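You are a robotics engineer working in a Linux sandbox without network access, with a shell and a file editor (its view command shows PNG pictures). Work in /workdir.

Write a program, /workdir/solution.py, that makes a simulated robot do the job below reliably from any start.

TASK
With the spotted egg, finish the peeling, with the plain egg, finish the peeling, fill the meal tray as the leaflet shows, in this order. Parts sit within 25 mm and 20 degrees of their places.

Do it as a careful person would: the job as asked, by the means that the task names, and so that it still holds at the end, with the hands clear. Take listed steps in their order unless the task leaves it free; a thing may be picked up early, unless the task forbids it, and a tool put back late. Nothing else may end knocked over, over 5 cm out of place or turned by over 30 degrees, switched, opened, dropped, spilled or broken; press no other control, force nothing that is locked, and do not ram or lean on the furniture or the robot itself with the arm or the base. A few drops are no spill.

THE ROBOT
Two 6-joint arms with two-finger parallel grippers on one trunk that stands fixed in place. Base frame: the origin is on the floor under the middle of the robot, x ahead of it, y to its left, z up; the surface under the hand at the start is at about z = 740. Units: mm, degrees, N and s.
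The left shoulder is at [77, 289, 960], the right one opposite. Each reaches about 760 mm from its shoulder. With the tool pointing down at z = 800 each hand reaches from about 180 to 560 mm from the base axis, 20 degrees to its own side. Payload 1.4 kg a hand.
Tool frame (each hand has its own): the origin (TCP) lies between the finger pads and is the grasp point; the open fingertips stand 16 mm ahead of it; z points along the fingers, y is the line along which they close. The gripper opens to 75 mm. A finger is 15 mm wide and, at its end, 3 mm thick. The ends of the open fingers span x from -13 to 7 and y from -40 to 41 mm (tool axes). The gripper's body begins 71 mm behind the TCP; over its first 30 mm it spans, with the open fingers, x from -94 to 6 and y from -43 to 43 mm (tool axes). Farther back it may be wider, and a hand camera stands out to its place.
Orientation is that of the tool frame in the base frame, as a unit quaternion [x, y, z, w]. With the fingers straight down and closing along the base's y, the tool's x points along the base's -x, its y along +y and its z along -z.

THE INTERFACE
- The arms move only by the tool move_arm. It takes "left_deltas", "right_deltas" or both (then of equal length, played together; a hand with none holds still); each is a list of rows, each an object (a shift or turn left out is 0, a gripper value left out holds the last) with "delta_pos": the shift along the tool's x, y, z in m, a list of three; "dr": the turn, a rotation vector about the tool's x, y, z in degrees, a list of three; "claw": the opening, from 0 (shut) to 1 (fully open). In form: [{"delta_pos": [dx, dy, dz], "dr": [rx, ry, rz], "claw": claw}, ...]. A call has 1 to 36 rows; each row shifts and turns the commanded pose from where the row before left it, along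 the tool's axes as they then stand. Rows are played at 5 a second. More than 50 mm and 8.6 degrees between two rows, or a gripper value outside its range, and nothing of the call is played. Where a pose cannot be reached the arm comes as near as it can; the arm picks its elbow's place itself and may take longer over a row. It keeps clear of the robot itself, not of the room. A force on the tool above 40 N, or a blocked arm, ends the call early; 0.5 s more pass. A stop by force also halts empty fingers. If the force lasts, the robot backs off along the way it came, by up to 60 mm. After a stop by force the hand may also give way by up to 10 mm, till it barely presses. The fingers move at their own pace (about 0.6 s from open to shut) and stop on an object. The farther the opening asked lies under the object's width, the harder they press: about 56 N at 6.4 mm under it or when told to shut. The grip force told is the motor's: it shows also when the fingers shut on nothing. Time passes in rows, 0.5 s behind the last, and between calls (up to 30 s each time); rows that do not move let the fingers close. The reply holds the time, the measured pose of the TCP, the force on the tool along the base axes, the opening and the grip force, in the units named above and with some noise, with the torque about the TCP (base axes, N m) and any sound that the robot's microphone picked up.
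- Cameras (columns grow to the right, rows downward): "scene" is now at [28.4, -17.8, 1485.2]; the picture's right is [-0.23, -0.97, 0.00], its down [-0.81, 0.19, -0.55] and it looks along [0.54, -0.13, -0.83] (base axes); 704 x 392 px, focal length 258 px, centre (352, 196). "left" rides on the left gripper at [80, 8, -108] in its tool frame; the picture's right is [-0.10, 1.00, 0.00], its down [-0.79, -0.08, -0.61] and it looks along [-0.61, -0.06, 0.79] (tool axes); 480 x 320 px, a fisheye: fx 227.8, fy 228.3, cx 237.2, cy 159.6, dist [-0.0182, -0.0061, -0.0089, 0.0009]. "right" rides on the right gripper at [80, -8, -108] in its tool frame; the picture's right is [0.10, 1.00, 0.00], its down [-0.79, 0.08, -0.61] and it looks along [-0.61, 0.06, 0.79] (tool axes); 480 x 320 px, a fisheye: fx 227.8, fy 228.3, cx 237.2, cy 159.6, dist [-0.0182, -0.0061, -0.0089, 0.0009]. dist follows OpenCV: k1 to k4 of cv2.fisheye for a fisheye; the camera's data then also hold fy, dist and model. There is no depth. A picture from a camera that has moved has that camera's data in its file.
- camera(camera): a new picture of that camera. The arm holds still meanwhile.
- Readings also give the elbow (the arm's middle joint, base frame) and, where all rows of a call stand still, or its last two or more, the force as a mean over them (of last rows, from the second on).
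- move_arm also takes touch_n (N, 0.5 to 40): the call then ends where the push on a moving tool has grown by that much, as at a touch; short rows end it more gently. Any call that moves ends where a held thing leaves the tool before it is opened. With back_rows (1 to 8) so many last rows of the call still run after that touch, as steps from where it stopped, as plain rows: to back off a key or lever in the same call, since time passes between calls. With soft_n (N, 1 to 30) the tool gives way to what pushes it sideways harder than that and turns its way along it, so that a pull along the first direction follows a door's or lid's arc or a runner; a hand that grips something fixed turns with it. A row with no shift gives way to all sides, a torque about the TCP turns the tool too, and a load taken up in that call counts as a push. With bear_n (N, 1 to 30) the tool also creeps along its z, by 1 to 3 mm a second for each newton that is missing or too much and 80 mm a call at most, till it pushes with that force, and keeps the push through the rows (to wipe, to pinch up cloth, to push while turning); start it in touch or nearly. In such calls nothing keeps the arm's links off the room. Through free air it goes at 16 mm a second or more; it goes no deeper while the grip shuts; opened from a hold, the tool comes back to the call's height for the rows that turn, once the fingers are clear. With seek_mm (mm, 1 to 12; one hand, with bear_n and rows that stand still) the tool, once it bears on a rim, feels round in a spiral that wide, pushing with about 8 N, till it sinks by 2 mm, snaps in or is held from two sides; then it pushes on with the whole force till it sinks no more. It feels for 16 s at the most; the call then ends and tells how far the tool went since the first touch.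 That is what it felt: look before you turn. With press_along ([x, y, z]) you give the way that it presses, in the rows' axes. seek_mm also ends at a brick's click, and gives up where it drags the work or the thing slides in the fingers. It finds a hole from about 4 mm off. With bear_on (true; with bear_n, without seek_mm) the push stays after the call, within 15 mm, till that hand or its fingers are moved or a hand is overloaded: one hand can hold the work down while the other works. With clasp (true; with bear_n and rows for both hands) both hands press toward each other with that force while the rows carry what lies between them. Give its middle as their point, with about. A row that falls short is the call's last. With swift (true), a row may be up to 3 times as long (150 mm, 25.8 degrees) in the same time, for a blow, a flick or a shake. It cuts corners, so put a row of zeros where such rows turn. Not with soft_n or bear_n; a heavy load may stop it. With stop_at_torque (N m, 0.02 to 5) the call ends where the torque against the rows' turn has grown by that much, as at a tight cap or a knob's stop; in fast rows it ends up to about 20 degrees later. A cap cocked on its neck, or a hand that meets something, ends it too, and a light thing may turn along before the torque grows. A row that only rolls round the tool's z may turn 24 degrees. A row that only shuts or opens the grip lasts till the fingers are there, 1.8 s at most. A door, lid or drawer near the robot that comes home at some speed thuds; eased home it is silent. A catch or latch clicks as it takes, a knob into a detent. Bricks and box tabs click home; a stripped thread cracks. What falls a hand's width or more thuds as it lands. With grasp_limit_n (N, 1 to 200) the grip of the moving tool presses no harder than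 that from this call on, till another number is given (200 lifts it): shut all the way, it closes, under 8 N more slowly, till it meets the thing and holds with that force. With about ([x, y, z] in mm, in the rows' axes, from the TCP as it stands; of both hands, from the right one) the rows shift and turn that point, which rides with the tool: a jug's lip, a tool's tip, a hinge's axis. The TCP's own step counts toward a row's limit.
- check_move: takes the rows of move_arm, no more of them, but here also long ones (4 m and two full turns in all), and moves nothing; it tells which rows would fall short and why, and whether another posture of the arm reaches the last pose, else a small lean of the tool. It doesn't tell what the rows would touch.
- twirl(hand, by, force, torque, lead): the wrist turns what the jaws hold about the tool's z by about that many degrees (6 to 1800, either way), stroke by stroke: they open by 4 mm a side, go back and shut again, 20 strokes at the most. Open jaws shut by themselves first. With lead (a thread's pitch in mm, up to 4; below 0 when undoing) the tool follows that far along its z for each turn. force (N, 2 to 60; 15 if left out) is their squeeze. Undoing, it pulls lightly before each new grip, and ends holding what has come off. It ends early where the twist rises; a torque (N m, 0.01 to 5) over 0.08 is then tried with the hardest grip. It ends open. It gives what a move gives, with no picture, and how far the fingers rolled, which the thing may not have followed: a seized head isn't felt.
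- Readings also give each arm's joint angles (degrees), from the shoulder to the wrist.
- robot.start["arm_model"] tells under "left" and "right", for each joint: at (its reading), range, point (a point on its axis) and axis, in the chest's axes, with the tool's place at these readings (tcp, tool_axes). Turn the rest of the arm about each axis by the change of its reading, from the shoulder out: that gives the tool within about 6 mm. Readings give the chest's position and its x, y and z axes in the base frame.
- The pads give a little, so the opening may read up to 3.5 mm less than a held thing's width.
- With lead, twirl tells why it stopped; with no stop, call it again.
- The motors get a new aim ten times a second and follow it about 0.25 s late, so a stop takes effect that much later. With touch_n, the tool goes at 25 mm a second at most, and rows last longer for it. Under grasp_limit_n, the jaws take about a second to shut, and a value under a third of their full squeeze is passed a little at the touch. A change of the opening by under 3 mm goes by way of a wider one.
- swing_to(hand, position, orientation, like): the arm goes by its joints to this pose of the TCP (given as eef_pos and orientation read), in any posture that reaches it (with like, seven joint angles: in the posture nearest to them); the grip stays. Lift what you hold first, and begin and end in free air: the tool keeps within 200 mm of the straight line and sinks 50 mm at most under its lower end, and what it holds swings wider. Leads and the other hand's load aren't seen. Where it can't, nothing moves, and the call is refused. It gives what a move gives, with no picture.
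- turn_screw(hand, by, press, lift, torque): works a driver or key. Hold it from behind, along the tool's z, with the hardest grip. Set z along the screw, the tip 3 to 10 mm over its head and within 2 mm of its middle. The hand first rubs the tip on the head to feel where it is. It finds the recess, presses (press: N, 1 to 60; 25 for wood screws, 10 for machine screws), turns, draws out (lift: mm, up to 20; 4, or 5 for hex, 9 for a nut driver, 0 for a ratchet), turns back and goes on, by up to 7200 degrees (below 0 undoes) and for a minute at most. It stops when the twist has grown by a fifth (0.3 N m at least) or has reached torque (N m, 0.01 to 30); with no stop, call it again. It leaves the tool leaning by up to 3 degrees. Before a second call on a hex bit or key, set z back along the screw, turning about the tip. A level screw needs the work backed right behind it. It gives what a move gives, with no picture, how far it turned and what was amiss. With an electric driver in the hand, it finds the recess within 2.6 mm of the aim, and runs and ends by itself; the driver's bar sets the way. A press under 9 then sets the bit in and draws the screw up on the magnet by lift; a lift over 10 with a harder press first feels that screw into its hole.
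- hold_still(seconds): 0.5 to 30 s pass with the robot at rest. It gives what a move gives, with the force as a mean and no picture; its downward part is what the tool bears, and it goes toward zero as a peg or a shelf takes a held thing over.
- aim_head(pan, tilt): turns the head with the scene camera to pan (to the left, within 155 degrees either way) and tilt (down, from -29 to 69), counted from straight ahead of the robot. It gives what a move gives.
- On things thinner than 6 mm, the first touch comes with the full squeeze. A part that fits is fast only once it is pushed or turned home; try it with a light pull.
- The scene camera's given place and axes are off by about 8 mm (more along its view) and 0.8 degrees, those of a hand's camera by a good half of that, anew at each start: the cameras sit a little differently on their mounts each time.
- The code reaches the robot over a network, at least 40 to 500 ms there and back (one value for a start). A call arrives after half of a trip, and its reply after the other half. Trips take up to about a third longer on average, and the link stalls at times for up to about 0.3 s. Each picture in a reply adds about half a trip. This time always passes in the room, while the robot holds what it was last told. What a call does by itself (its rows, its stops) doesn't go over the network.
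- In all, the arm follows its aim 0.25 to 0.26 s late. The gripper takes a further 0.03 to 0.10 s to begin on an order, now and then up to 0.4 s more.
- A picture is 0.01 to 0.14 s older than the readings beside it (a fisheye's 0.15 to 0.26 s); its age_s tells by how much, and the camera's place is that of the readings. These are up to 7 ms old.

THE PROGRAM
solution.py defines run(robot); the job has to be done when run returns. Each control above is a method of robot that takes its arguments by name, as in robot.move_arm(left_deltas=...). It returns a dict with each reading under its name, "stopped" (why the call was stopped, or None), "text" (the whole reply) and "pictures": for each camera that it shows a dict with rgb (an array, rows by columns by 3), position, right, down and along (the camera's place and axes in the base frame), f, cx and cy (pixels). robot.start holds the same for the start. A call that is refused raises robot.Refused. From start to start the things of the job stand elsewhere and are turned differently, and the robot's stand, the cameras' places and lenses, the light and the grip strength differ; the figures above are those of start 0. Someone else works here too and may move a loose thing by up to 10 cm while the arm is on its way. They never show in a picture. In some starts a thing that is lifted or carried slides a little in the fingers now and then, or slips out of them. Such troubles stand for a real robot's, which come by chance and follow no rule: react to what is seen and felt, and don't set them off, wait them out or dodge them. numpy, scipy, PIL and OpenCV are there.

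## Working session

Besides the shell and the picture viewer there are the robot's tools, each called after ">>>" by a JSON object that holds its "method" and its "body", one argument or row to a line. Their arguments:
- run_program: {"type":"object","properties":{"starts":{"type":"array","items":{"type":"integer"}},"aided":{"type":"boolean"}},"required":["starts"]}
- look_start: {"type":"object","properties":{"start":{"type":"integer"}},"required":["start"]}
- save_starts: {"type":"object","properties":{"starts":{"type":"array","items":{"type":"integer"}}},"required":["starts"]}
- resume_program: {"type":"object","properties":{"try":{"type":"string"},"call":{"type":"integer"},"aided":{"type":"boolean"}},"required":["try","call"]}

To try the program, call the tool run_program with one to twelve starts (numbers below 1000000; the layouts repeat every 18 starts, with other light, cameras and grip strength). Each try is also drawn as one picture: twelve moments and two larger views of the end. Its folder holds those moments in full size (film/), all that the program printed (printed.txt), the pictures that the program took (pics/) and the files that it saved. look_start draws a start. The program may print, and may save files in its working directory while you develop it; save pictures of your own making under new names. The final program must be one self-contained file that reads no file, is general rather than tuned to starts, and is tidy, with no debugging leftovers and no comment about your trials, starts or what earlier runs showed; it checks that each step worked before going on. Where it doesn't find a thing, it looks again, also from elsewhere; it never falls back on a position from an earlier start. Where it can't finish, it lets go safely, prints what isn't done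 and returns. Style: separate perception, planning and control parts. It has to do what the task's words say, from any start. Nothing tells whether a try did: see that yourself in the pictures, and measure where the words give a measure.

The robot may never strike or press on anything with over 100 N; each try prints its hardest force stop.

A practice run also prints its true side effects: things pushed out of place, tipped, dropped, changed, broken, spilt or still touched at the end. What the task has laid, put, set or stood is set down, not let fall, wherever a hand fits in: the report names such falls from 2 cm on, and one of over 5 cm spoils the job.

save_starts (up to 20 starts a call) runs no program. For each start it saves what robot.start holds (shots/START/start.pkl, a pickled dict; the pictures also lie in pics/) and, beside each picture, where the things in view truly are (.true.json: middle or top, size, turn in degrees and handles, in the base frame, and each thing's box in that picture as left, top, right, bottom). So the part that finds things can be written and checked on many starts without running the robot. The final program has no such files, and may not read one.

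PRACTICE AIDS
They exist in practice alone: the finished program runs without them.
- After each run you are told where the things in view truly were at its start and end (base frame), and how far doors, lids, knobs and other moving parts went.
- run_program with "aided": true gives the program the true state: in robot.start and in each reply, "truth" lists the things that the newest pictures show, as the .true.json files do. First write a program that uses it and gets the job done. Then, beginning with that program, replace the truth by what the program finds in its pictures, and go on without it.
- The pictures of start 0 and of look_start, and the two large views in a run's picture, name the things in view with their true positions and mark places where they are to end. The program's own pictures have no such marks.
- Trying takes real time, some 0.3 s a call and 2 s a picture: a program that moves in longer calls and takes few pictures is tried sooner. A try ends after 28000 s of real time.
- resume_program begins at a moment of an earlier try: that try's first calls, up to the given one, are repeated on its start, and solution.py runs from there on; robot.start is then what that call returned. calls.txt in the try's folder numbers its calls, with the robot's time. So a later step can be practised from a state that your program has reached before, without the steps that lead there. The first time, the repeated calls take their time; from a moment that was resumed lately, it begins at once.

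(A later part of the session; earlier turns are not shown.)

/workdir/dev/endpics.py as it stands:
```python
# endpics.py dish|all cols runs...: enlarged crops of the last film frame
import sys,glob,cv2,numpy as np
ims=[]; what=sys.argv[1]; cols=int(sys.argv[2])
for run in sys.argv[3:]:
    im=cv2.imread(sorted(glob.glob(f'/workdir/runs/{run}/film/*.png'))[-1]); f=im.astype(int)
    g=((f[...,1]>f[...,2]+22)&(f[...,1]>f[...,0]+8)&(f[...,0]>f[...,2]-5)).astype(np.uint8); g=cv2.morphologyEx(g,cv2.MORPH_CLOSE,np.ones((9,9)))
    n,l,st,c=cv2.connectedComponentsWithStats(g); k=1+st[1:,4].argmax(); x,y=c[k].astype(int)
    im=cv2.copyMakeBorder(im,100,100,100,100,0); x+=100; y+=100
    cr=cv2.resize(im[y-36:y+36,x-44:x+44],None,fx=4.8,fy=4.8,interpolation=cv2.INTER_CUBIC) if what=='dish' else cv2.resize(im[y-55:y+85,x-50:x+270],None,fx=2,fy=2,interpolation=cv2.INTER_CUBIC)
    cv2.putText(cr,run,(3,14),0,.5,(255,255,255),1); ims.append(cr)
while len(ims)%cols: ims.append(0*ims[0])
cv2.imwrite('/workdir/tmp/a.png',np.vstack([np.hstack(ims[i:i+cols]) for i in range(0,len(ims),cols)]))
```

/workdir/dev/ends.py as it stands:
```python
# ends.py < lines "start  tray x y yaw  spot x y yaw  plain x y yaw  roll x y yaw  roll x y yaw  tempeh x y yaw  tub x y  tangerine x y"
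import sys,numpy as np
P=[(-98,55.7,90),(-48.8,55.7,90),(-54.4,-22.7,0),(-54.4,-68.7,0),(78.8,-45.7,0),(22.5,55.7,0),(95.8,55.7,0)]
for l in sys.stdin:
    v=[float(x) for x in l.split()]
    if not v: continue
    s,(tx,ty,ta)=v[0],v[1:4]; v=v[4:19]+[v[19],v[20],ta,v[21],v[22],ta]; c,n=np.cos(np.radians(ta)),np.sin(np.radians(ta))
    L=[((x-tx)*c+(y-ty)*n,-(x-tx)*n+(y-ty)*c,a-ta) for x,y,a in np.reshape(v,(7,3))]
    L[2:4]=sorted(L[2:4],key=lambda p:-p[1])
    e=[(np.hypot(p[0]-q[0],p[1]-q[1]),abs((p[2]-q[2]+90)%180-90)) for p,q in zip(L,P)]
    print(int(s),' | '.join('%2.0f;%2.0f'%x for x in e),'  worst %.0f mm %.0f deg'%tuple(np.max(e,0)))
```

View /workdir/tmp/a.png

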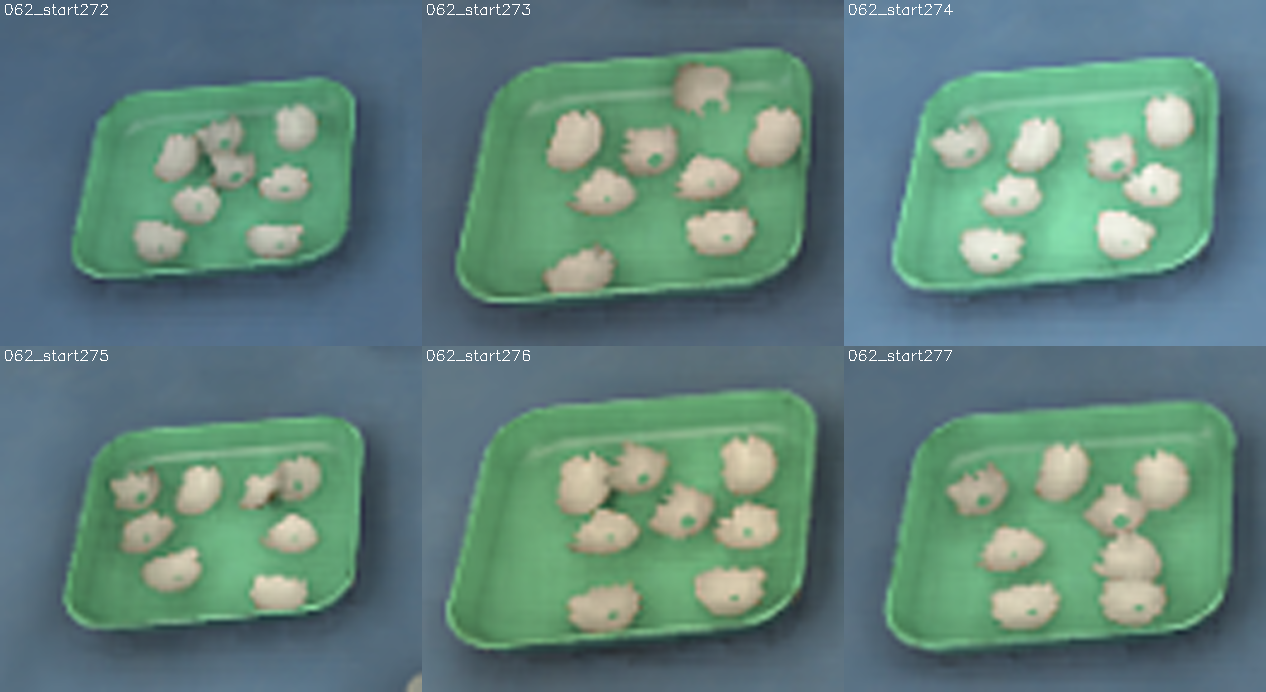

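>>> {"method": "run_program", "body": {
  "starts": [278,279,280,281,282,283]
}}

```text
start 278: the program ran to its end; ended at 910 s after 588 calls; force stops 0; side effects: none; picture: runs/063_start278/film.png
truly, at the start (base frame, mm): spotted egg middle [540.0, 320.0, 765.0], turned -16.0 degrees; plain egg middle [535.0, 238.0, 765.0], turned 9.0 degrees; steel meal tray middle [547.0, 1.0, 753.0], turned -19.0 degrees; rice cake roll middle [797.0, -292.0, 758.0], turned 115.0 degrees; rice cake roll middle [602.0, -275.0, 762.0], turned -90.0 degrees; fried tempeh middle [278.0, -195.0, 749.0], turned 143.0 degrees; chilli sauce tub middle [485.0, -324.0, 758.0], turned -93.0 degrees; tangerine middle [457.0, -255.0, 767.0], turned -90.0 degrees; green peeling dish middle [540.0, 280.0, 755.0], turned -90.0 degrees; serving platter middle [565.0, -275.0, 747.0], turned -90.0 degrees
truly, at the end (base frame, mm): spotted egg middle [470.0, 88.0, 765.0], turned 68.0 degrees; plain egg middle [522.0, 63.0, 766.0], turned 72.0 degrees; steel meal tray middle [546.0, 0.0, 753.0], turned -19.0 degrees; rice cake roll middle [473.0, -43.0, 762.0], turned 162.0 degrees; rice cake roll middle [490.0, -2.0, 762.0], turned -21.0 degrees; fried tempeh middle [604.0, -70.0, 753.0], turned 161.0 degrees; chilli sauce tub middle [585.0, 45.0, 758.0], turned -148.0 degrees; tangerine middle [651.0, 31.0, 767.0], turned -107.0 degrees; green peeling dish middle [541.0, 281.0, 755.0], turned -91.0 degrees; serving platter middle [565.0, -275.0, 747.0], turned -90.0 degrees
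Setback: the tub is not where it was expected
Both eggs are peeled and the tray is filled.

start 279: the program ran to its end; ended at 758 s after 468 calls; force stops 0; side effects: none; picture: runs/063_start279/film.png
truly, at the start (base frame, mm): spotted egg middle [540.0, 320.0, 765.0], turned -16.0 degrees; plain egg middle [535.0, 238.0, 765.0], turned 9.0 degrees; steel meal tray middle [406.0, 12.0, 753.0], turned 179.0 degrees; rice cake roll middle [557.0, -357.0, 758.0], turned -174.0 degrees; rice cake roll middle [678.0, -281.0, 762.0], turned 38.0 degrees; fried tempeh middle [362.0, -246.0, 749.0], turned 88.0 degrees; chilli sauce tub middle [674.0, -45.0, 754.0], turned 69.0 degrees; tangerine middle [468.0, -225.0, 767.0], turned -85.0 degrees; green peeling dish middle [540.0, 280.0, 755.0], turned -90.0 degrees; serving platter middle [578.0, -235.0, 747.0], turned -85.0 degrees
truly, at the end (base frame, mm): spotted egg middle [494.0, -48.0, 766.0], turned -88.0 degrees; plain egg middle [447.0, -44.0, 766.0], turned -90.0 degrees; steel meal tray middle [406.0, 12.0, 753.0], turned 179.0 degrees; rice cake roll middle [461.0, 32.0, 762.0], turned 179.0 degrees; rice cake roll middle [460.0, 78.0, 762.0], turned -5.0 degrees; fried tempeh middle [327.0, 60.0, 753.0], turned -1.0 degrees; chilli sauce tub middle [381.0, -44.0, 758.0], turned 37.0 degrees; tangerine middle [307.0, -41.0, 767.0], turned -71.0 degrees; green peeling dish middle [534.0, 281.0, 755.0], turned -90.0 degrees
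Both eggs are peeled and the tray is filled.

start 280: the program ran to its end; ended at 731 s after 458 calls; force stops 0; side effects: none; picture: runs/063_start280/film.png
truly, at the start (base frame, mm): spotted egg middle [540.0, 270.0, 765.0], turned -16.0 degrees; plain egg middle [535.0, 188.0, 765.0], turned 9.0 degrees; steel meal tray middle [427.0, -65.0, 753.0], turned -100.0 degrees; rice cake roll middle [616.0, -362.0, 762.0], turned -93.0 degrees; rice cake roll middle [502.0, -343.0, 762.0], turned -144.0 degrees; fried tempeh middle [640.0, -85.0, 749.0], turned -62.0 degrees; chilli sauce tub middle [388.0, -402.0, 758.0], turned 120.0 degrees; tangerine middle [404.0, -329.0, 767.0], turned -93.0 degrees; serving platter middle [511.0, -356.0, 747.0], turned -93.0 degrees; green peeling dish middle [540.0, 230.0, 755.0], turned -90.0 degrees
truly, at the end (base frame, mm): spotted egg middle [501.0, 22.0, 765.0], turned -18.0 degrees; plain egg middle [490.0, -24.0, 766.0], turned -7.0 degrees; steel meal tray middle [428.0, -65.0, 753.0], turned -101.0 degrees; rice cake roll middle [365.0, 2.0, 762.0], turned -99.0 degrees; rice cake roll middle [412.0, -8.0, 762.0], turned -100.0 degrees; fried tempeh middle [369.0, -137.0, 753.0], turned 80.0 degrees; chilli sauce tub middle [481.0, -96.0, 758.0], turned -157.0 degrees; tangerine middle [466.0, -172.0, 767.0], turned 17.0 degrees; serving platter middle [511.0, -356.0, 747.0], turned -93.0 degrees; green peeling dish middle [541.0, 230.0, 755.0], turned -90.0 degrees
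Both eggs are peeled and the tray is filled.

start 281: the program ran to its end; ended at 904 s after 485 calls; force stops 0; side effects: none; picture: runs/063_start281/film.png
truly, at the start (base frame, mm): spotted egg middle [540.0, 320.0, 765.0], turned -16.0 degrees; plain egg middle [535.0, 238.0, 765.0], turned 9.0 degrees; steel meal tray middle [540.0, -20.0, 753.0], turned 4.0 degrees; rice cake roll middle [682.0, -276.0, 762.0], turned -89.0 degrees; rice cake roll middle [614.0, -277.0, 762.0], turned -89.0 degrees; fried tempeh middle [333.0, -311.0, 749.0], turned 131.0 degrees; chilli sauce tub middle [330.0, -139.0, 754.0], turned -66.0 degrees; tangerine middle [469.0, -258.0, 767.0], turned -89.0 degrees; green peeling dish middle [540.0, 280.0, 755.0], turned -90.0 degrees; serving platter middle [577.0, -277.0, 747.0], turned -89.0 degrees
truly, at the end (base frame, mm): spotted egg middle [433.0, 28.0, 766.0], turned 90.0 degrees; plain egg middle [484.0, 32.0, 765.0], turned 89.0 degrees; steel meal tray middle [539.0, -20.0, 753.0], turned 4.0 degrees; rice cake roll middle [489.0, -91.0, 762.0], turned 4.0 degrees; rice cake roll middle [486.0, -44.0, 762.0], turned 3.0 degrees; fried tempeh middle [616.0, -58.0, 753.0], turned -176.0 degrees; chilli sauce tub middle [558.0, 36.0, 758.0], turned 27.0 degrees; tangerine middle [629.0, 49.0, 767.0], turned -72.0 degrees; green peeling dish middle [538.0, 279.0, 755.0], turned -91.0 degrees
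Both eggs are peeled and the tray is filled.

start 282: the program ran to its end; ended at 1169 s after 668 calls; force stops 0; side effects: none; picture: runs/063_start282/film.png
truly, at the start (base frame, mm): spotted egg middle [540.0, 320.0, 765.0], turned -16.0 degrees; plain egg middle [535.0, 238.0, 765.0], turned 9.0 degrees; steel meal tray middle [574.0, 12.0, 753.0], turned 175.0 degrees; rice cake roll middle [603.0, -432.0, 758.0], turned -7.0 degrees; rice cake roll middle [653.0, -253.0, 762.0], turned -79.0 degrees; fried tempeh middle [544.0, -224.0, 753.0], turned -85.0 degrees; chilli sauce tub middle [351.0, -91.0, 754.0], turned -105.0 degrees; tangerine middle [471.0, -245.0, 767.0], turned -90.0 degrees; green peeling dish middle [540.0, 280.0, 755.0], turned -90.0 degrees; serving platter middle [579.0, -264.0, 747.0], turned -90.0 degrees
truly, at the end (base frame, mm): spotted egg middle [668.0, -54.0, 766.0], turned -92.0 degrees; plain egg middle [614.0, -48.0, 765.0], turned -90.0 degrees; steel meal tray middle [574.0, 12.0, 753.0], turned 175.0 degrees; rice cake roll middle [630.0, 30.0, 762.0], turned -5.0 degrees; rice cake roll middle [632.0, 76.0, 762.0], turned 175.0 degrees; fried tempeh middle [501.0, 65.0, 753.0], turned 174.0 degrees; chilli sauce tub middle [545.0, -43.0, 758.0], turned -139.0 degrees; tangerine middle [470.0, -35.0, 767.0], turned -79.0 degrees; green peeling dish middle [541.0, 281.0, 755.0], turned -90.0 degrees; serving platter middle [580.0, -264.0, 747.0], turned -90.0 degrees
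Setback: the tray leaves no way to go on
Setback: the tray leaves no way to go on
Setback: the tray leaves no way to go on
Setback: the tray is not where it was expected
Both eggs are peeled and the tray is filled.

start 283: the program ran to its end; ended at 851 s after 548 calls; force stops 0; side effects: none; picture: runs/063_start283/film.png
truly, at the start (base frame, mm): spotted egg middle [540.0, 320.0, 765.0], turned -16.0 degrees; plain egg middle [535.0, 238.0, 765.0], turned 9.0 degrees; steel meal tray middle [515.0, 12.0, 753.0], turned -90.0 degrees; rice cake roll middle [800.0, -307.0, 758.0], turned 138.0 degrees; rice cake roll middle [538.0, -335.0, 762.0], turned 149.0 degrees; fried tempeh middle [568.0, -223.0, 753.0], turned -105.0 degrees; chilli sauce tub middle [702.0, 35.0, 754.0], turned -59.0 degrees; tangerine middle [446.0, -243.0, 767.0], turned -96.0 degrees; green peeling dish middle [540.0, 280.0, 755.0], turned -90.0 degrees; serving platter middle [551.0, -274.0, 747.0], turned -96.0 degrees
truly, at the end (base frame, mm): spotted egg middle [578.0, 117.0, 765.0], turned -3.0 degrees; plain egg middle [573.0, 58.0, 766.0], turned -3.0 degrees; steel meal tray middle [516.0, 12.0, 753.0], turned -90.0 degrees; rice cake roll middle [446.0, 69.0, 762.0], turned -90.0 degrees; rice cake roll middle [492.0, 66.0, 762.0], turned -90.0 degrees; fried tempeh middle [471.0, -70.0, 753.0], turned -90.0 degrees; chilli sauce tub middle [571.0, -11.0, 758.0], turned -105.0 degrees; tangerine middle [570.0, -86.0, 767.0], turned 39.0 degrees; green peeling dish middle [543.0, 277.0, 755.0], turned -89.0 degrees; serving platter middle [551.0, -274.0, 747.0], turned -96.0 degrees
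Both eggs are peeled and the tray is filled.
```

```bash
cd /workdir && python dev/ends.py <<EOF
278 546 0 -19 470 88 68 522 63 72 473 -43 162 490 -2 -21 604 -70 161 585 45 651 31
279 406 12 179 494 -48 -88 447 -44 -90 461 32 179 460 78 -5 327 60 -1 381 -44 307 -41
280 428 -65 -101 501 22 -18 490 -24 -7 365 2 -99 412 -8 -100 369 -137 80 481 -96 466 -172
281 539 -20 4 433 28 90 484 32 89 489 -91 4 486 -44 3 616 -58 -176 558 36 629 49
282 574 12 175 668 -54 -92 614 -48 -90 630 30 -5 632 76 175 501 65 174 545 -43 470 -35
283 516 12 -90 578 117 -3 573 58 -3 446 69 -90 492 66 -90 471 -70 -90 571 -11 570 -86
EOF
python dev/endpics.py dish 3 $(cd runs; ls -d 063_start2*); cat runs/063_start282/printed.txt
```

```text
278  4; 3 |  7; 1 |  3; 2 |  4; 1 |  2; 0 |  1; 0 | 10; 0   worst 10 mm 3 deg
279  9; 3 |  7; 1 |  2; 0 |  2; 4 |  1; 0 |  2; 0 |  2; 0   worst 9 mm 4 deg
280  1; 7 |  4; 4 |  4; 1 |  6; 2 |  3; 1 |  3; 0 |  3; 0   worst 6 mm 7 deg
281  4; 4 |  2; 5 |  2; 1 |  1; 0 |  5; 0 |  1; 0 |  7; 0   worst 7 mm 5 deg
282  2; 3 |  4; 5 |  0; 0 |  2; 0 |  2; 1 |  2; 0 |  4; 0   worst 4 mm 5 deg
283  9; 3 |  3; 3 |  1; 0 |  3; 0 |  3; 0 |  1; 0 |  3; 0   worst 9 mm 3 deg
Setback: the tray leaves no way to go on
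Setback: the tray leaves no way to go on
Setback: the tray leaves no way to go on
Setback: the tray is not where it was expected
Both eggs are peeled and the tray is filled.
```

View /workdir/tmp/a.png

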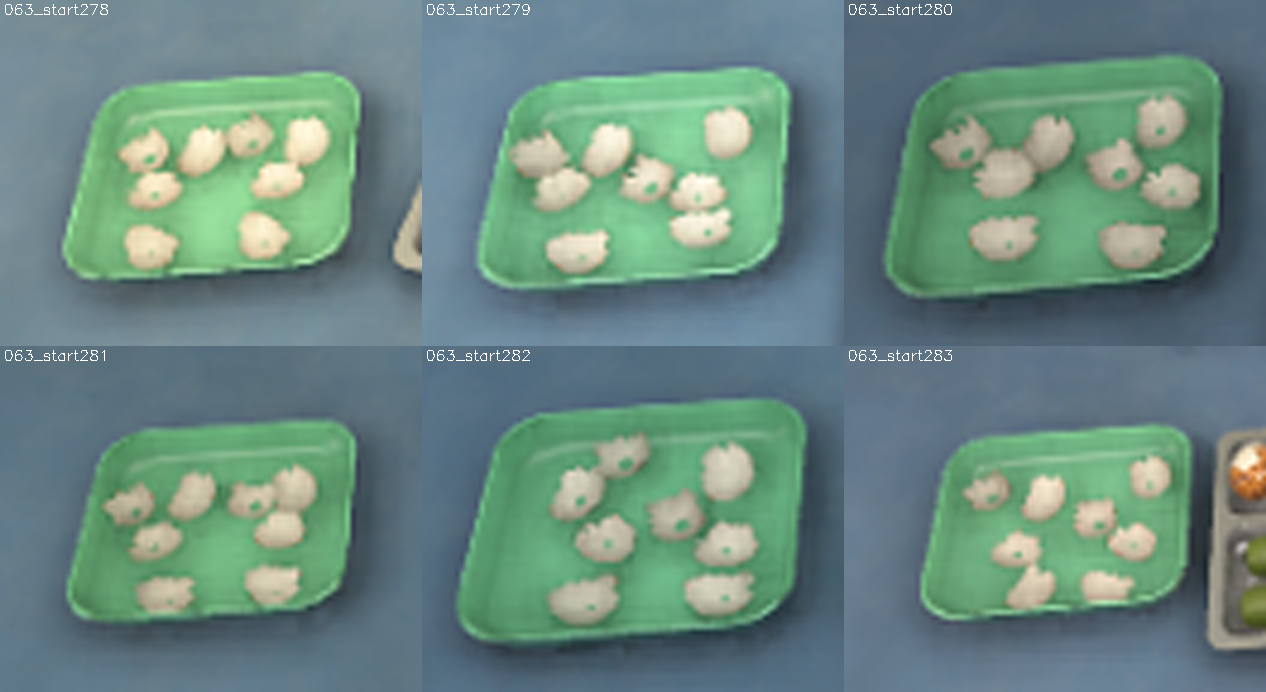

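View /workdir/runs/063_start282/film.png

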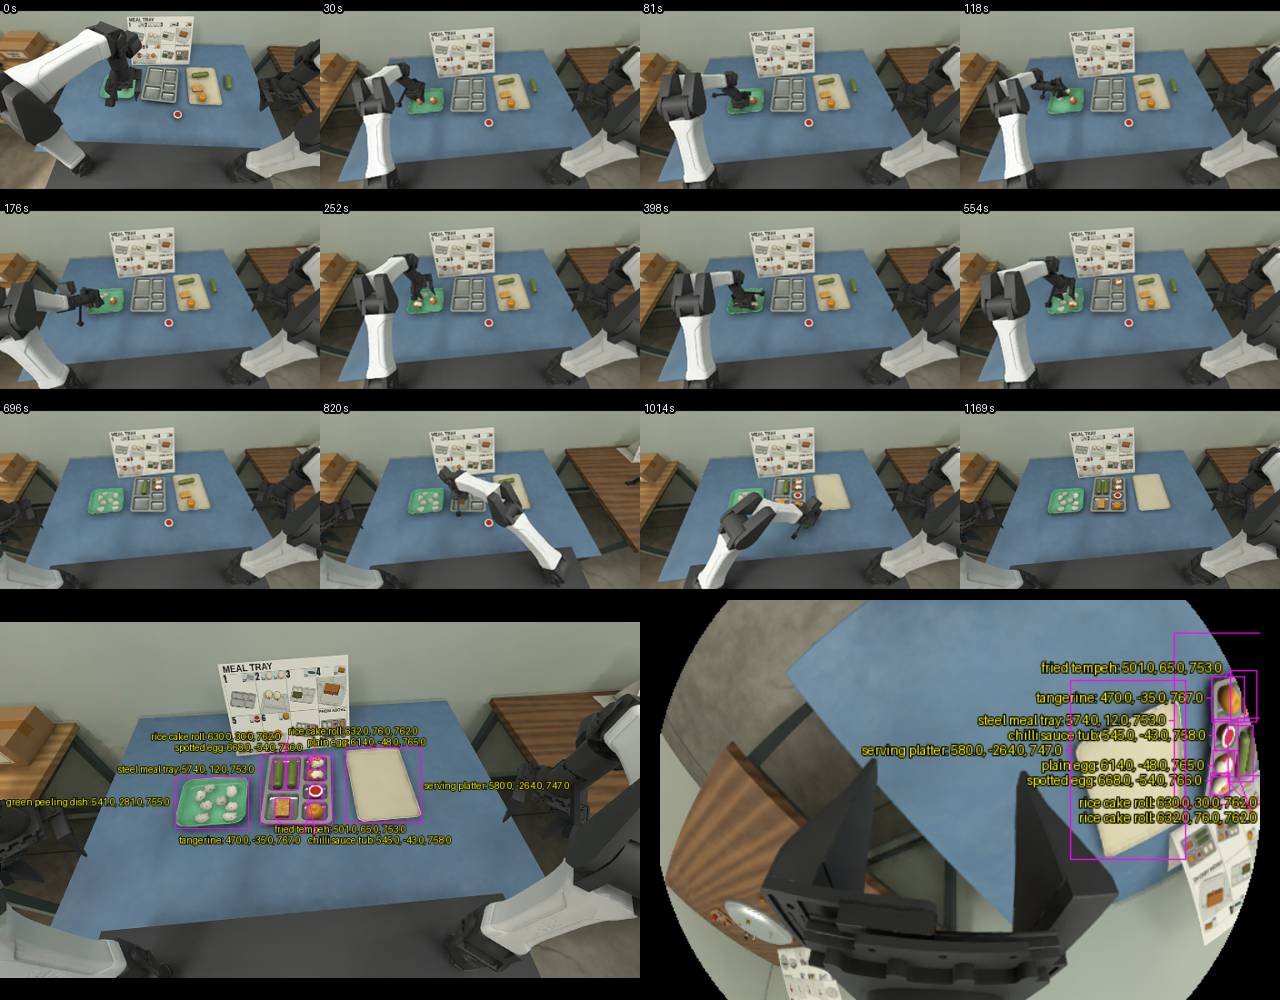

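```bash
cd /workdir && sed -n 1,60p src/d_control.py; cat dev/pics.py; cat dev/trace.py | head -80; awk '{print substr($0,1,150)}' runs/063_start282/calls.txt | sed -n 380,520p
```

```text
# ======================================================================
# Control
# ======================================================================

LEAST_SPARE = 1.5                                       # mm of reach that keep the elbow from going straight
OUTWARD_DRIFT = 0.35                                    # of the hand, for each mm that its command lies below it
GAUGE_DOUBT = np.array([2.2, 0.8, 0.8])                 # of a measured height and tilt
JOINT_DOUBT = np.array([4.0, 0.5, 1.0, 1.5, 0.7, 2.0])  # of the arm's height and of the joints' readings


class Setback(Exception):
    """A step did not go as planned; the job looks again and retries."""
    tries_used = 1


class Lost(Setback):
    """A thing is not where it was thought to be."""
    reason = 'is not where it was expected'

    def __init__(self, thing):
        super().__init__(f'the {thing.name} {self.reason}')
        self.thing = thing


class Missed(Lost):
    """The closing fingers did not find a thing, and may have pushed it."""
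    reason = 'was not between the fingers'


class Stuck(Lost):
    """No move can be planned with a thing where it is thought to be; another look seldom helps."""
    reason = 'leaves no way to go on'
    tries_used = 7


class Gone(Setback):
    """A search of the whole table has not shown a lost thing."""
    tries_used = 9


def require(*things):
    for thing in things:
        if thing.pose is None:
            raise Lost(thing)


class Arm:
    """One arm with its gripper and camera. Its poses are true ones: the readings with their errors added."""

    def __init__(self, robot, hand):
        self.robot, self.hand = robot, hand
        self.gaugings = []              # errors in height and tilt measured on vessels, each with its joint slopes
        self.joint_errors = np.zeros(6)
        self.unexplained = np.zeros(3)  # what those leave of the error that was measured last
        self.mounts = []                # measured errors of the camera's place on the hand
        self.shunned = []               # poses at which the present step met a setback
        self.tint = TABLE_TINT
        self._take(robot.start)
        self.command = self.measured_at = self.reading
# pics.py RUN FROMCALL TOCALL cols scale [step]: the program's own pictures
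import sys,glob,cv2,json,os,numpy as np
run,a,b,cols,sc=sys.argv[1],int(sys.argv[2]),int(sys.argv[3]),int(sys.argv[4]),float(sys.argv[5]); st=int(sys.argv[6]) if len(sys.argv)>6 else 1
fs=sorted([f for f in glob.glob(f'/workdir/runs/{run}/pics/*.png') if a<=int(os.path.basename(f).split('_')[0])<=b],key=lambda f:int(os.path.basename(f).split('_')[0]))[::st]
ims=[]
for f in fs:
    im=cv2.resize(cv2.imread(f),(int(480*sc),int(320*sc)),interpolation=cv2.INTER_AREA); j=json.load(open(f[:-3]+'json'))
    cv2.putText(im,os.path.basename(f)[:-4]+' '+str(np.round(j['position']).astype(int).tolist()),(3,12),0,.4,(0,255,255),1); ims.append(im)
while len(ims)%cols: ims.append(0*ims[0])
cv2.imwrite('/workdir/tmp/a.png',np.vstack([np.hstack(ims[i:i+cols]) for i in range(0,len(ims),cols)])); print(len(fs))


# ---- development trace
import time as _time, pickle as _pickle, traceback as _tb
np.set_printoptions(precision=1, suppress=True, linewidth=200)
_LOG = open('trace.txt', 'w', buffering=1); _LOOKS = []; _S = {'t': 0, 'truth': None, 'pics': 0, 'calls': 0}
_KIND = {'spotted egg':EGG,'plain egg':EGG,'steel meal tray':TRAY,'rice cake roll':ROLL,'fried tempeh':TEMPEH,'chilli sauce tub':TUB,'tangerine':TANGERINE,'green peeling dish':DISH,'serving platter':PLATTER}
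def _log(*a): print('%3d t%.0f' % (_S['calls'], _S['t']), *a, file=_LOG)
def _ang(h, T):
    z, x, y = Rotation.from_matrix((T @ turn(Y, 180))[:3, :3]).as_euler('ZXY', degrees=True)
    return '%s%s(r%d c%d l%d t%d)' % (h[0], np.round(at(T)).astype(int).tolist(), norm((at(T) - arm_base(h))[:2]), wrap(z - azimuth(h, at(T))), -y, x)
class _Robot:
    def __init__(s, r): s.r = r; s.start = r.start; s.Refused = r.Refused
    def __getattr__(s, n):
        def call(**k):
            _S['calls'] += 1
            r = getattr(s.r, n)(**k); _S['t'] = r.get('t', _S['t'])
            if n == 'camera': _S['truth'] = r.get('truth'); _S['pics'] += 1; _S['picture'] = r['pictures'][k['camera']]
            x = [l for l in r['text'].split('\n') if not l.startswith(('t:', 'left_', 'right_', 'chest', 'head pan', 'left joints', 'right joints', 'stops so far'))]
            if x and n == 'move_arm': _log('   >>', x)
            return r
        return call
def _wrap(cls, name, after):
    f = getattr(cls, name) if cls else globals()[name]
    def g(*a, **k):
        t = _time.process_time(); r = f(*a, **k); after(r, _time.process_time() - t, *a, **k); return r
    setattr(cls, name, g) if cls else globals().__setitem__(name, g)
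def _err(th):
    c = [t for t in _S['truth'] or [] if _KIND.get(t['name']) is th.kind and (th.kind is not EGG or t['name'] == th.name)]
    if not c: return '%s%s' % (th.name[:4], np.round(at(th.pose)[:2]).astype(int).tolist())
    t = min(c, key=lambda t: norm(np.subtract(t['centre'], at(th.pose))))
    return '%s(%.0f,%.0f,%.0f;%.0f)' % (th.name[:4], *(at(th.pose) - t['centre']), wrap(yaw_of(th.pose) - t['yaw'], th.kind.period) if th.kind.period else 0) + ('~%.0f' % (np.degrees(np.arccos(np.clip(th.pose[2, :3] @ [0, -.375, .927], -1, 1))) - t['tilt']) if th.kind is EGG else '')
_look0 = Job.look; _insp0 = inspect; _alook0 = Arm.look; _take0 = Arm._take
def _take(s, r): s.reply = r; _take0(s, r)
Arm._take = _take
_cor0 = Arm.correct
def _cor(s, *a): _S['bias'] = s.bias(s.reading); _cor0(s, *a)
Arm.correct = _cor
def inspect(view, *a):
    r = _insp0(view, *a); _S['seen'] = (view, r[0]); return r
def _look(s, arm, *wanted):
    before = {t.name: t.pose for t in s.table.things}; hold = s.hold; t = _time.process_time(); cal = bool(arm.gaugings); _S['seen'] = None
    try: return _look0(s, arm, *wanted)
    finally:
      if _S['seen']:
        view, shown = _S['seen']; bias = _S['bias']; view = view.moved(arm.pose @ inverse(nudged(arm.reading, bias)))
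        _LOOKS.append(dict(picture={k: v for k, v in _S['picture'].items() if k != 'rgb'}, jpg=cv2.imencode('.png', view.rgb[..., ::-1])[1], hand=arm.hand, reading=arm.reading, opening=arm.opening, bias0=bias, bias=arm.bias(arm.reading), cam=view.pose,
            before=before, after={t.name: t.pose for t in s.table.things}, shown=[t.name for t in shown], wanted=[t.name for t in wanted], held=s.held and s.held.name, hold0=hold, hold=s.hold, truth=_S['truth'], leaflet=s.table.leaflet, calibrated=cal, tint=view.tint, litter=s.table.litter.astype(np.uint8)))
        _log('look#%d' % (len(_LOOKS) - 1), _ang(arm.hand, arm.pose), 'bias', arm.bias(arm.reading)[2:5], 'by', (arm.bias(arm.reading) - bias)[2:5], *map(_err, shown), *['MISSING ' + w.name for w in wanted if w not in shown],
             *(['held', _err(s.held), 'same' if s.hold is hold else step_between(hold, s.hold)] if s.held else []), 'cpu%.1f' % (_time.process_time() - t))
Job.look = _look
_wrap(None, 'cheapest', lambda r, t, *a: _log('plan cpu%.1f' % t, r and r.grasp and '%.1f %s -> %s gap%.0f' % (r.cost, _ang(r.arm.hand, r.grasp.tool), _ang(r.arm.hand, r.place), r.grasp.gap)))
_wrap(None, 'survey', lambda r, t, v, tb, *w: _log('survey cpu%.1f' % t, *map(_err, r), 'leaflet', tb.leaflet is not None and np.r_[at(tb.leaflet)[:2], yaw_of(tb.leaflet)]))
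_wrap(None, 'litter_at', lambda r, t, tb, p, rad: rad == 36 and _log('area', r))
_wrap(Arm, 'grip', lambda r, t, s, f: _log('grip', f, _ang(s.hand, s.pose), 'opening', s.opening, 'force', s.reply[s.hand + '_grasp_force']))
_wrap(Arm, 'stroke_down', lambda r, t, s, *a: _log('pressed %.1f' % r, _ang(s.hand, s.pose), 'opening', s.opening))
_sc0 = Arm.scour
def _sc(s, p, *a):
    go = s.go; got = []
    def g(*a): go(*a); d = at(s.pose) - at(p); y = unit(p[:3, 1] * [1, 1, 0]); got.append('%.0f/%.0f/%.0f(%.1f)' % (dot(d, y), dot(d, np.cross(Z, y)), d[2], s.opening))
    s.go = g
    try: _sc0(s, p, *a)
    finally: del s.go; _log('scoured', _ang(s.hand, s.pose), *got)
Arm.scour = _sc
_dr0 = Arm.draw
def _dr(s, p, *a):
    go = s.go; got = []
    def g(*a): go(*a); got.append(str(at(s.pose) - at(p)))
    s.go = g
    try: _dr0(s, p, *a)
    finally: del s.go; _log('drew', at(a[0]) - at(p), *got[-3:-1])
Arm.draw = _dr
_wrap(Arm, 'rest_on_floor', lambda r, t, s, g, d: _log('rested', _ang(s.hand, s.pose), 'miss', step_between(g, s.pose), 'aim', at(s.aim) - at(s.pose)))
_wrap(Arm, 'come_down', lambda r, t, s, g: _log('down', _ang(s.hand, s.pose), 'miss', step_between(g, s.pose)))
_wrap(Arm, 'scoop', lambda r, t, s, g, *a: _log('scooped', _ang(s.hand, s.pose), 'miss', step_between(g, s.pose), 'aim', at(s.aim) - at(s.pose), s.opening))
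for _n in ('rub_flanks', 'scour_egg'): _wrap(Job, _n, lambda r, t, s, e, *w: _log('RUB', e.name, np.array(list(w[-1].values())), 'up', e.pose[2, :3] * 10))
_wrap(Job, 'let_go', lambda r, t, s, a, o, **k: _log('let go %.1f' % o))
_wrap(Job, 'serve', lambda r, t, s, f, *a: _log('SERVED', f.name, f.pose is not None and step_between(meal_place(s.table, f), levelled(f.pose))[[0, 1, 5]]))
_wrap(Job, 'peel', lambda r, t, s, e: _log('PEELED', e.name, r))
_wrap(Job, 'draw_nearer', lambda r, t, s, e: _log('DRAWN', e.name, r, at(e.pose), yaw_of(e.pose)))
380 629.6 s move_arm
381 632.3 s move_arm
382 633.2 s move_arm
383 633.5 s camera
384 635.2 s move_arm
385 636.4 s move_arm
386 637.3 s move_arm
387 638.2 s move_arm
388 640.0 s move_arm
389 641.3 s move_arm
390 643.5 s move_arm
391 644.9 s move_arm
392 645.8 s move_arm
393 646.0 s camera
394 657.2 s move_arm
395 658.6 s move_arm
396 659.7 s move_arm
397 666.9 s move_arm
398 672.2 s move_arm
399 673.1 s move_arm
400 673.4 s camera
401 675.3 s move_arm
402 676.2 s move_arm
403 676.4 s camera
404 678.0 s move_arm
405 679.0 s move_arm
406 679.2 s camera
407 687.3 s move_arm
408 688.6 s move_arm
409 689.8 s move_arm
410 696.1 s move_arm
411 701.8 s move_arm
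412 702.8 s move_arm
413 703.0 s camera
414 705.2 s move_arm
415 706.1 s move_arm
416 706.3 s camera
417 708.8 s move_arm
418 709.8 s move_arm
419 710.0 s camera
420 712.4 s move_arm
421 713.3 s move_arm
422 713.5 s camera
423 728.0 s move_arm
424 734.0 s move_arm
425 734.9 s move_arm
426 735.1 s camera
427 737.0 s move_arm
428 739.2 s move_arm
429 740.1 s move_arm
430 741.1 s move_arm
431 741.3 s camera
432 743.5 s move_arm
433 744.5 s move_arm
434 746.4 s move_arm
435 747.5 s move_arm
436 749.7 s move_arm
437 751.0 s move_arm
438 752.1 s move_arm
439 753.1 s move_arm
440 753.3 s camera
441 755.0 s move_arm
442 756.1 s move_arm
443 757.1 s move_arm
444 759.0 s move_arm
445 760.5 s move_arm
446 762.7 s move_arm
447 764.0 s move_arm
448 764.9 s move_arm
449 765.1 s camera
450 766.9 s move_arm
451 768.2 s move_arm
452 769.4 s move_arm
453 771.4 s move_arm
454 772.3 s move_arm
455 772.5 s camera
456 778.5 s move_arm
457 783.9 s move_arm
458 784.8 s move_arm
459 785.0 s camera
460 787.5 s move_arm
461 788.5 s move_arm
462 788.7 s camera
463 790.9 s move_arm
464 791.8 s move_arm
465 792.0 s camera
466 796.3 s move_arm
467 797.2 s move_arm
468 797.5 s camera
469 799.6 s move_arm
470 801.7 s move_arm
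471 802.6 s move_arm
472 802.8 s camera
473 804.0 s move_arm
474 805.0 s move_arm
475 806.7 s move_arm
476 809.2 s move_arm
477 810.4 s move_arm
478 812.5 s move_arm
479 819.3 s move_arm
480 820.2 s move_arm
481 820.5 s camera
482 822.0 s move_arm
483 823.4 s move_arm
484 825.3 s move_arm
485 827.2 s move_arm
486 829.4 s move_arm
487 830.7 s move_arm
488 831.6 s move_arm
489 831.9 s camera
490 835.5 s move_arm
491 836.5 s move_arm
492 836.7 s camera
493 838.6 s move_arm
494 840.0 s move_arm
495 840.9 s move_arm
496 841.1 s camera
497 842.3 s move_arm
498 843.2 s move_arm
499 845.2 s move_arm
500 846.1 s move_arm
501 848.6 s move_arm
502 849.8 s move_arm
503 851.9 s move_arm
504 856.2 s move_arm
505 857.1 s move_arm
506 857.3 s camera
507 859.0 s move_arm
508 860.4 s move_arm
509 862.3 s move_arm
510 863.8 s move_arm
511 865.8 s move_arm
512 866.9 s move_arm
513 867.8 s move_arm
514 868.0 s camera
515 873.1 s move_arm
516 874.0 s move_arm
517 874.3 s camera
518 876.5 s move_arm
519 877.4 s move_arm
520 877.6 s camera
```

```bash
cd /workdir && python dev/pics.py 063_start282 375 668 8 0.5
```

```text
51
```

View /workdir/tmp/a.png

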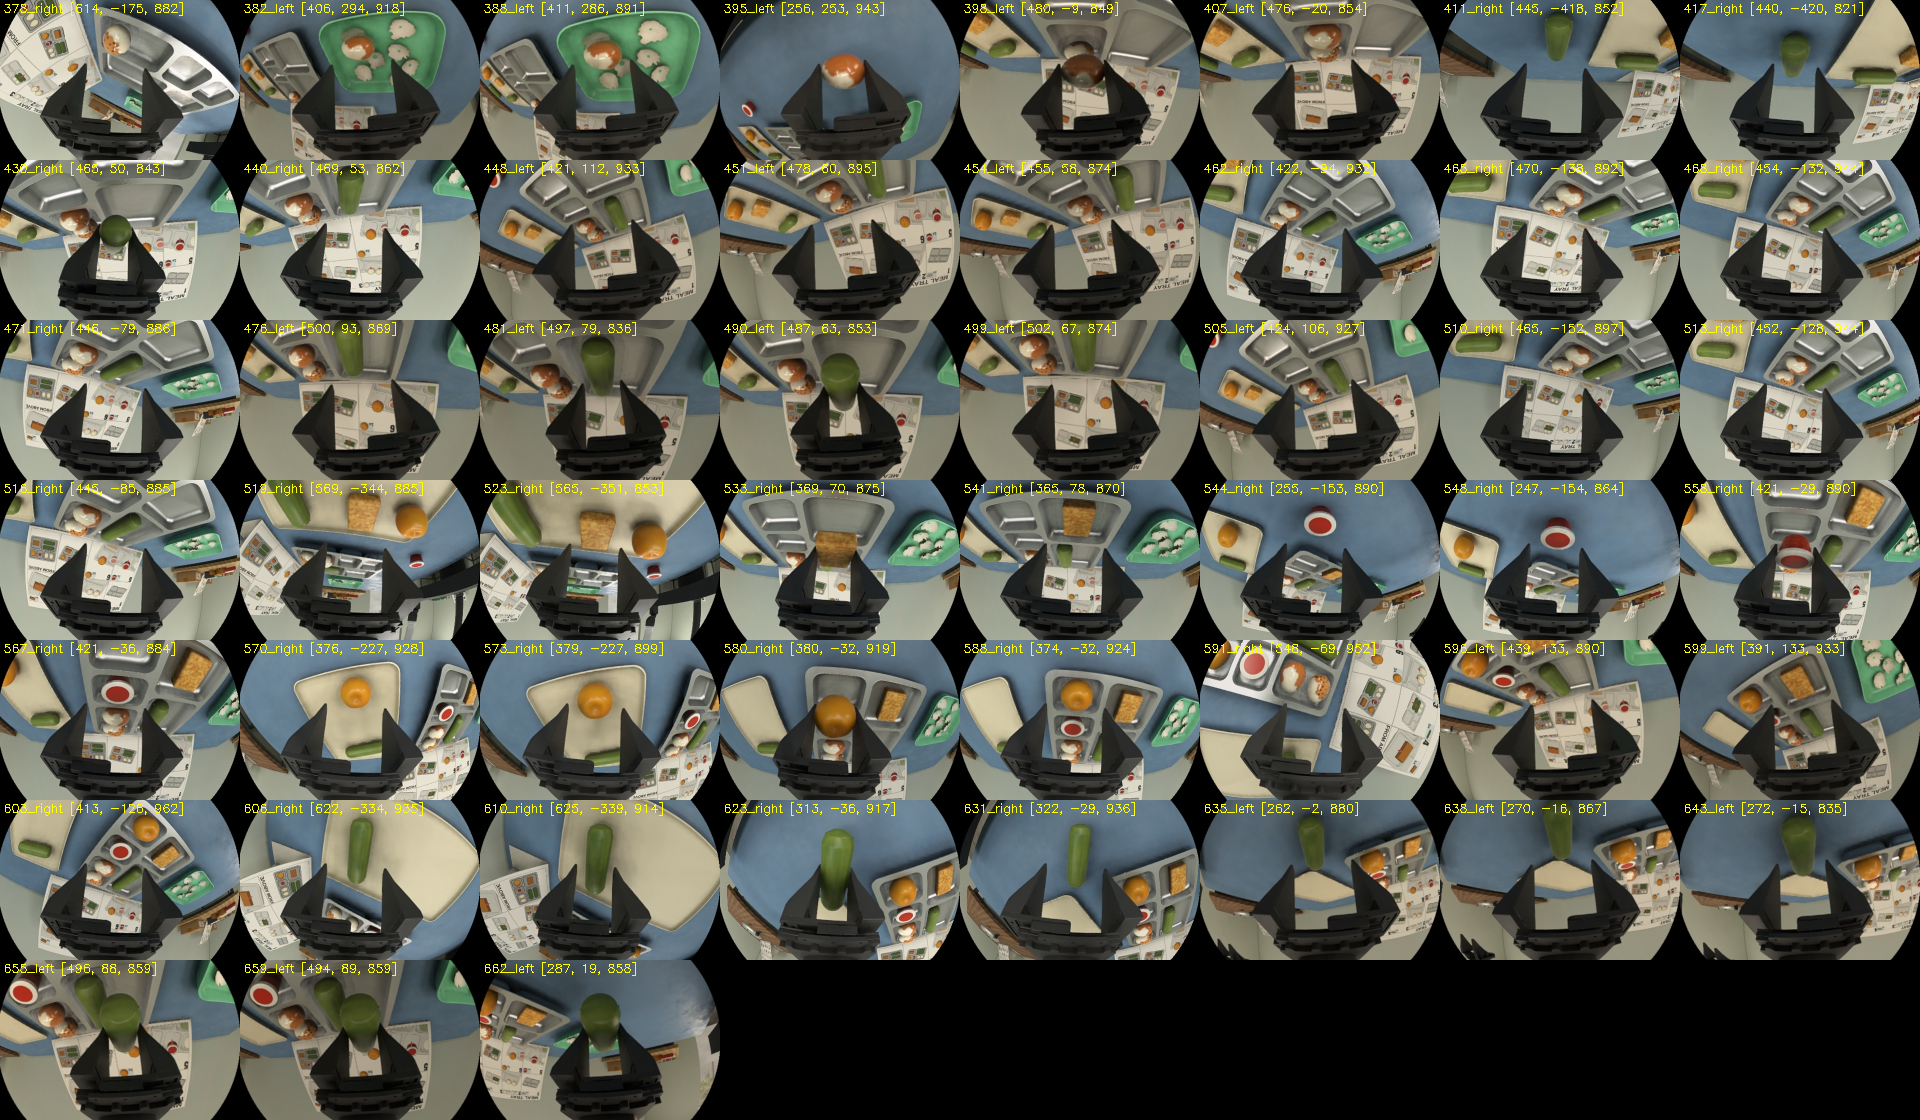

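```bash
cd /workdir && grep -n "^def \|^class " src/c_planning.py; sed -n '/^def meal_place(/,/^def spare_places/p' src/c_planning.py | head -220
```

```text
15:def hand_model():
31:def hand_points(model, tools, openings):
35:def distance_to_things(things, points):
46:def distance_to_room(table, points, top=True):
58:def others(table, thing):
62:def hand_clearance(table, things, tools, openings, model=HAND):
67:def ring_round(kind, height):
74:def side_room(table, thing, poses):
85:def lifted(tools, height=HOVER):
89:def raised(tools, height=HOVER):
96:def shortfall(value, plenty, least, slack=0.0):
102:def nearness(tools, pose):
107:def habit_cost(arm, tools):
112:def posture_cost(arm, tools):
119:def crowding_cost(table, thing, tools, widths, gaps, least):
134:class Grasps:
148:def width_along(kind, directions):
159:def either_way(*values):
163:def tools_at(thing, closing, lean, tilt, overlap, offset=0.0, height=0.0):
172:def with_gaps(tools, widths, costs):
179:def tipped_grasps(tub):
189:def grasps_for(thing, far=False):
208:def end_grasps(egg):
214:def scoops_for(table, roll):
231:def far_grasps(table, thing):
236:def is_scoop(tool):
240:def centred(holds):
245:def gripped(thing, tool):
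251:def is_close(A, B, looks):
256:def feasible_grasps(table, arm, thing, grasps, batch=250):
272:class Places:
279:def with_slants(kind, poses, costs, fine=False):
288:def places_near(table, thing, target, hand, fine=False):
305:def meal_place(table, thing):
312:def meal_places(table, food, arm, fine):
316:def is_served(table, food, distance, angle):
327:def release_opening(table, thing, tool, width):
335:class Move:
343:def best_place(table, arm, thing, grasps, places, bound=np.inf):
365:def plan_move(table, arm, thing, grasps, places, bound=np.inf):
376:def cheapest(arms, plan):
384:def free_places(table, thing, positions, yaws, cost_of, most=120):
399:def relay_places(table, arms, thing, target):
424:def spare_places(table, thing):
444:def strain(kind, poses):
453:def distance_out(thing):
458:def wall_before(table, thing):
465:def nearer_roll_first(table):
472:def match_rolls(table):
482:def nearer_places(table, thing):
492:def pressing_poses(arm, thing):
509:def plan_draw(table, thing, arm, bound):
533:def plan_tug(table, vessel, arm, bound):
560:def off_flanks(egg, tools):
565:def plan_rub(table, arm, egg, bound=np.inf):
575:def side_grasps(egg):
583:def places_in_dish(table, arm, egg, cost_of):
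593:def resting_places(table, arm, egg):
610:def scouring_places(table, arm, egg, piece):
635:def parking(hand):
640:def best_view(table, arm, tools, costs, bound):
648:def viewpoint(table, thing, arm, bound):
656:def top_view(table, egg, arm, bound):
668:def showing_pose(table, arm, load):
677:def waypoint(hand, tool):
684:def pose_at(hand, waypoints):
690:def lookouts(hand):
695:def eased(length):
701:def straight(start, goal, pace):
707:def arc(hand, start, goal, pull, pace):
717:def plan_path(table, arm, goal, opening, load=None):
def meal_place(table, thing):
    """Where the leaflet puts a food."""
    x, y, yaw = next(row[2:] for row in MEAL if row[0] == thing.name)
    pose = table.tray.pose @ level([x, y, 0], yaw)
    return level(table.at_rest(thing.kind, at(pose)), yaw_of(pose))


def meal_places(table, food, arm, fine):
    return places_near(table, food, meal_place(table, food), arm.hand, fine)


def is_served(table, food, distance, angle):
    """Whether a food lies in its compartment, and within a distance and an angle of the leaflet's place."""
    if food.pose is None or table.tray.pose is None or is_tipped(food.kind, food.pose):
        return False
    place = meal_place(table, food)
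    turned = wrap(yaw_of(food.pose) - yaw_of(place), 180) * (food.kind.period > 0)
    foot = transform(inverse(table.tray.pose) @ levelled(food.pose), ring_round(food.kind, 8))
    inside = hollow_distance(TRAY, foot, False).max() < (9 if food.kind is TUB else 5)
    return inside and norm(at(food.pose) - at(place)) < distance and abs(turned) < angle


def release_opening(table, thing, tool, width):
    """How wide the fingers may open to let go without pushing what stands beside them."""
    openings = np.minimum(width + 2 * np.arange(RELEASE_GAP, 8), FULL_OPENING)
    room = hand_clearance(table, others(table, thing), np.stack([tool] * len(openings)), openings)
    return openings[room >= min(1.5, room[0] - 0.3)].max()


@dataclass
class Move:
    """A way for one arm to grip a thing and to lay it down."""
    arm: object
    grasp: Grasps
    place: np.ndarray       # the tool's pose when the thing is down
    cost: float


def best_place(table, arm, thing, grasps, places, bound=np.inf):
    """The cheapest move with one of these grasps to one of these places, if it costs less than `bound`."""
    move = None
    for some in np.array_split(np.argsort(grasps.cost), 1 + len(grasps.cost) * len(places.cost) // 30000):
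        grasp, place = combinations(some, np.arange(len(places.cost)))
        holds = inverse(centred(inverse(grasps.tool) @ thing.pose))
        cost = grasps.cost[grasp] + places.cost[place]
        worthwhile = (cost < bound) & (dot(places.pose[place, 2, :3], holds[grasp, :3, 2]) < -0.45)
        grasp, place, cost = grasp[worthwhile], place[worthwhile], cost[worthwhile]
        tools = places.pose[place] @ holds[grasp]
        cost = cost + posture_cost(arm, tools)
        for batch in np.array_split(np.argsort(cost), 1 + len(cost) // 300):
            batch = batch[cost[batch] < bound]
            if not len(batch):
                break
            total = cost[batch] + crowding_cost(table, thing, tools[batch], grasps.width[grasp[batch]], places.play, -1.0)
            if total.min() < bound:
                best = batch[total.argmin()]
                move, bound = Move(arm, grasps[grasp[best]], tools[best], total.min()), total.min() - 0.2
    return move


def plan_move(table, arm, thing, grasps, places, bound=np.inf):
    """The cheapest move of a thing from where it lies to one of the places, or None."""
    move = None
    for least, some in feasible_grasps(table, arm, thing, grasps):
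        if not len(places.cost) or least + places.cost.min() >= bound:
            break
        move = best_place(table, arm, thing, some, places, bound) or move
        bound = bound if move is None else move.cost - 0.3
    return move


def cheapest(arms, plan):
    """The cheapest of the moves that plan(arm, bound) gives, or None."""
    best = None
    for arm in arms:
        best = plan(arm, PINCHED if best is None else best.cost) or best
    return best


def free_places(table, thing, positions, yaws, cost_of, most=120):
    """The cheapest level poses among these at which a food can lie by itself outside the tray, and their costs."""
    positions = np.array([table.at_rest(thing.kind, position) for position in positions.reshape(-1, 3)
                          if not table.tray.covers(position) and (thing.kind is EGG or not table.dish.covers(position))])
    which, yaw = combinations(np.arange(len(positions)), yaws)
    poses = level(positions[which], yaw)
    around = distance_to_room(table, transform(poses, ring_round(thing.kind, 8)), top=False).min(-1)
    on_bare_table = at(poses)[:, 2] < TABLE_Z + thing.kind.half[2] + 1
    cost = 3 * shortfall(np.minimum(side_room(table, thing, poses), around), 35, 4) + 3 * thing.peeled * on_bare_table
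    poses, cost = poses[np.isfinite(cost)], cost[np.isfinite(cost)]
    cost = cost + cost_of(poses)
    keep = np.argsort(cost)[:min(most, np.isfinite(cost).sum())]
    return poses[keep], cost[keep]


def relay_places(table, arms, thing, target):
    """Free places, clear of loose shell, at which one of the arms could grip a thing in the way that its target calls for."""
    grasps = grasps_for(thing)
    lowest = (hand_points(HAND, grasps.tool, grasps.width + 18)[..., 2] - HAND[:, 4]).min(-1)
    grasps = grasps[lowest > at(thing.pose)[2] - thing.kind.half[2] + 1.5]
    last = cheapest(arms, lambda arm, bound: best_place(
        table, arm, thing, grasps, places_near(table, thing, target, arm.hand), bound))
    if last is None:
        return None
    hold = inverse(levelled(thing.pose)) @ last.grasp.tool

    def cost_of(poses):
        way = norm(at(poses) - at(thing.pose))
        cost = (posture_cost(last.arm, poses @ hold) + way / 150
                + litter_at(table, at(poses), 34) / 25 + 20 * ramp(way, 80, 50) * table.dish.covers(at(thing.pose)))
        cost[norm((at(poses) - arm_base(last.arm.hand))[:, :2]) > 520] += 3
        some = np.argsort(cost)[:1500]
        crowding = np.full(len(cost), np.inf)
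        crowding[some] = crowding_cost(table, thing, poses[some] @ hold, np.full(len(some), last.grasp.width), 9.0, 1.0)
        return cost + crowding

    positions = ground_grid(np.array([470.0, -60, 0]), (190, 450), 35)
    return with_slants(thing.kind, *free_places(table, thing, positions, yaw_of(thing.pose) + np.arange(0, 360, 20), cost_of))


def spare_places(table, thing):
```

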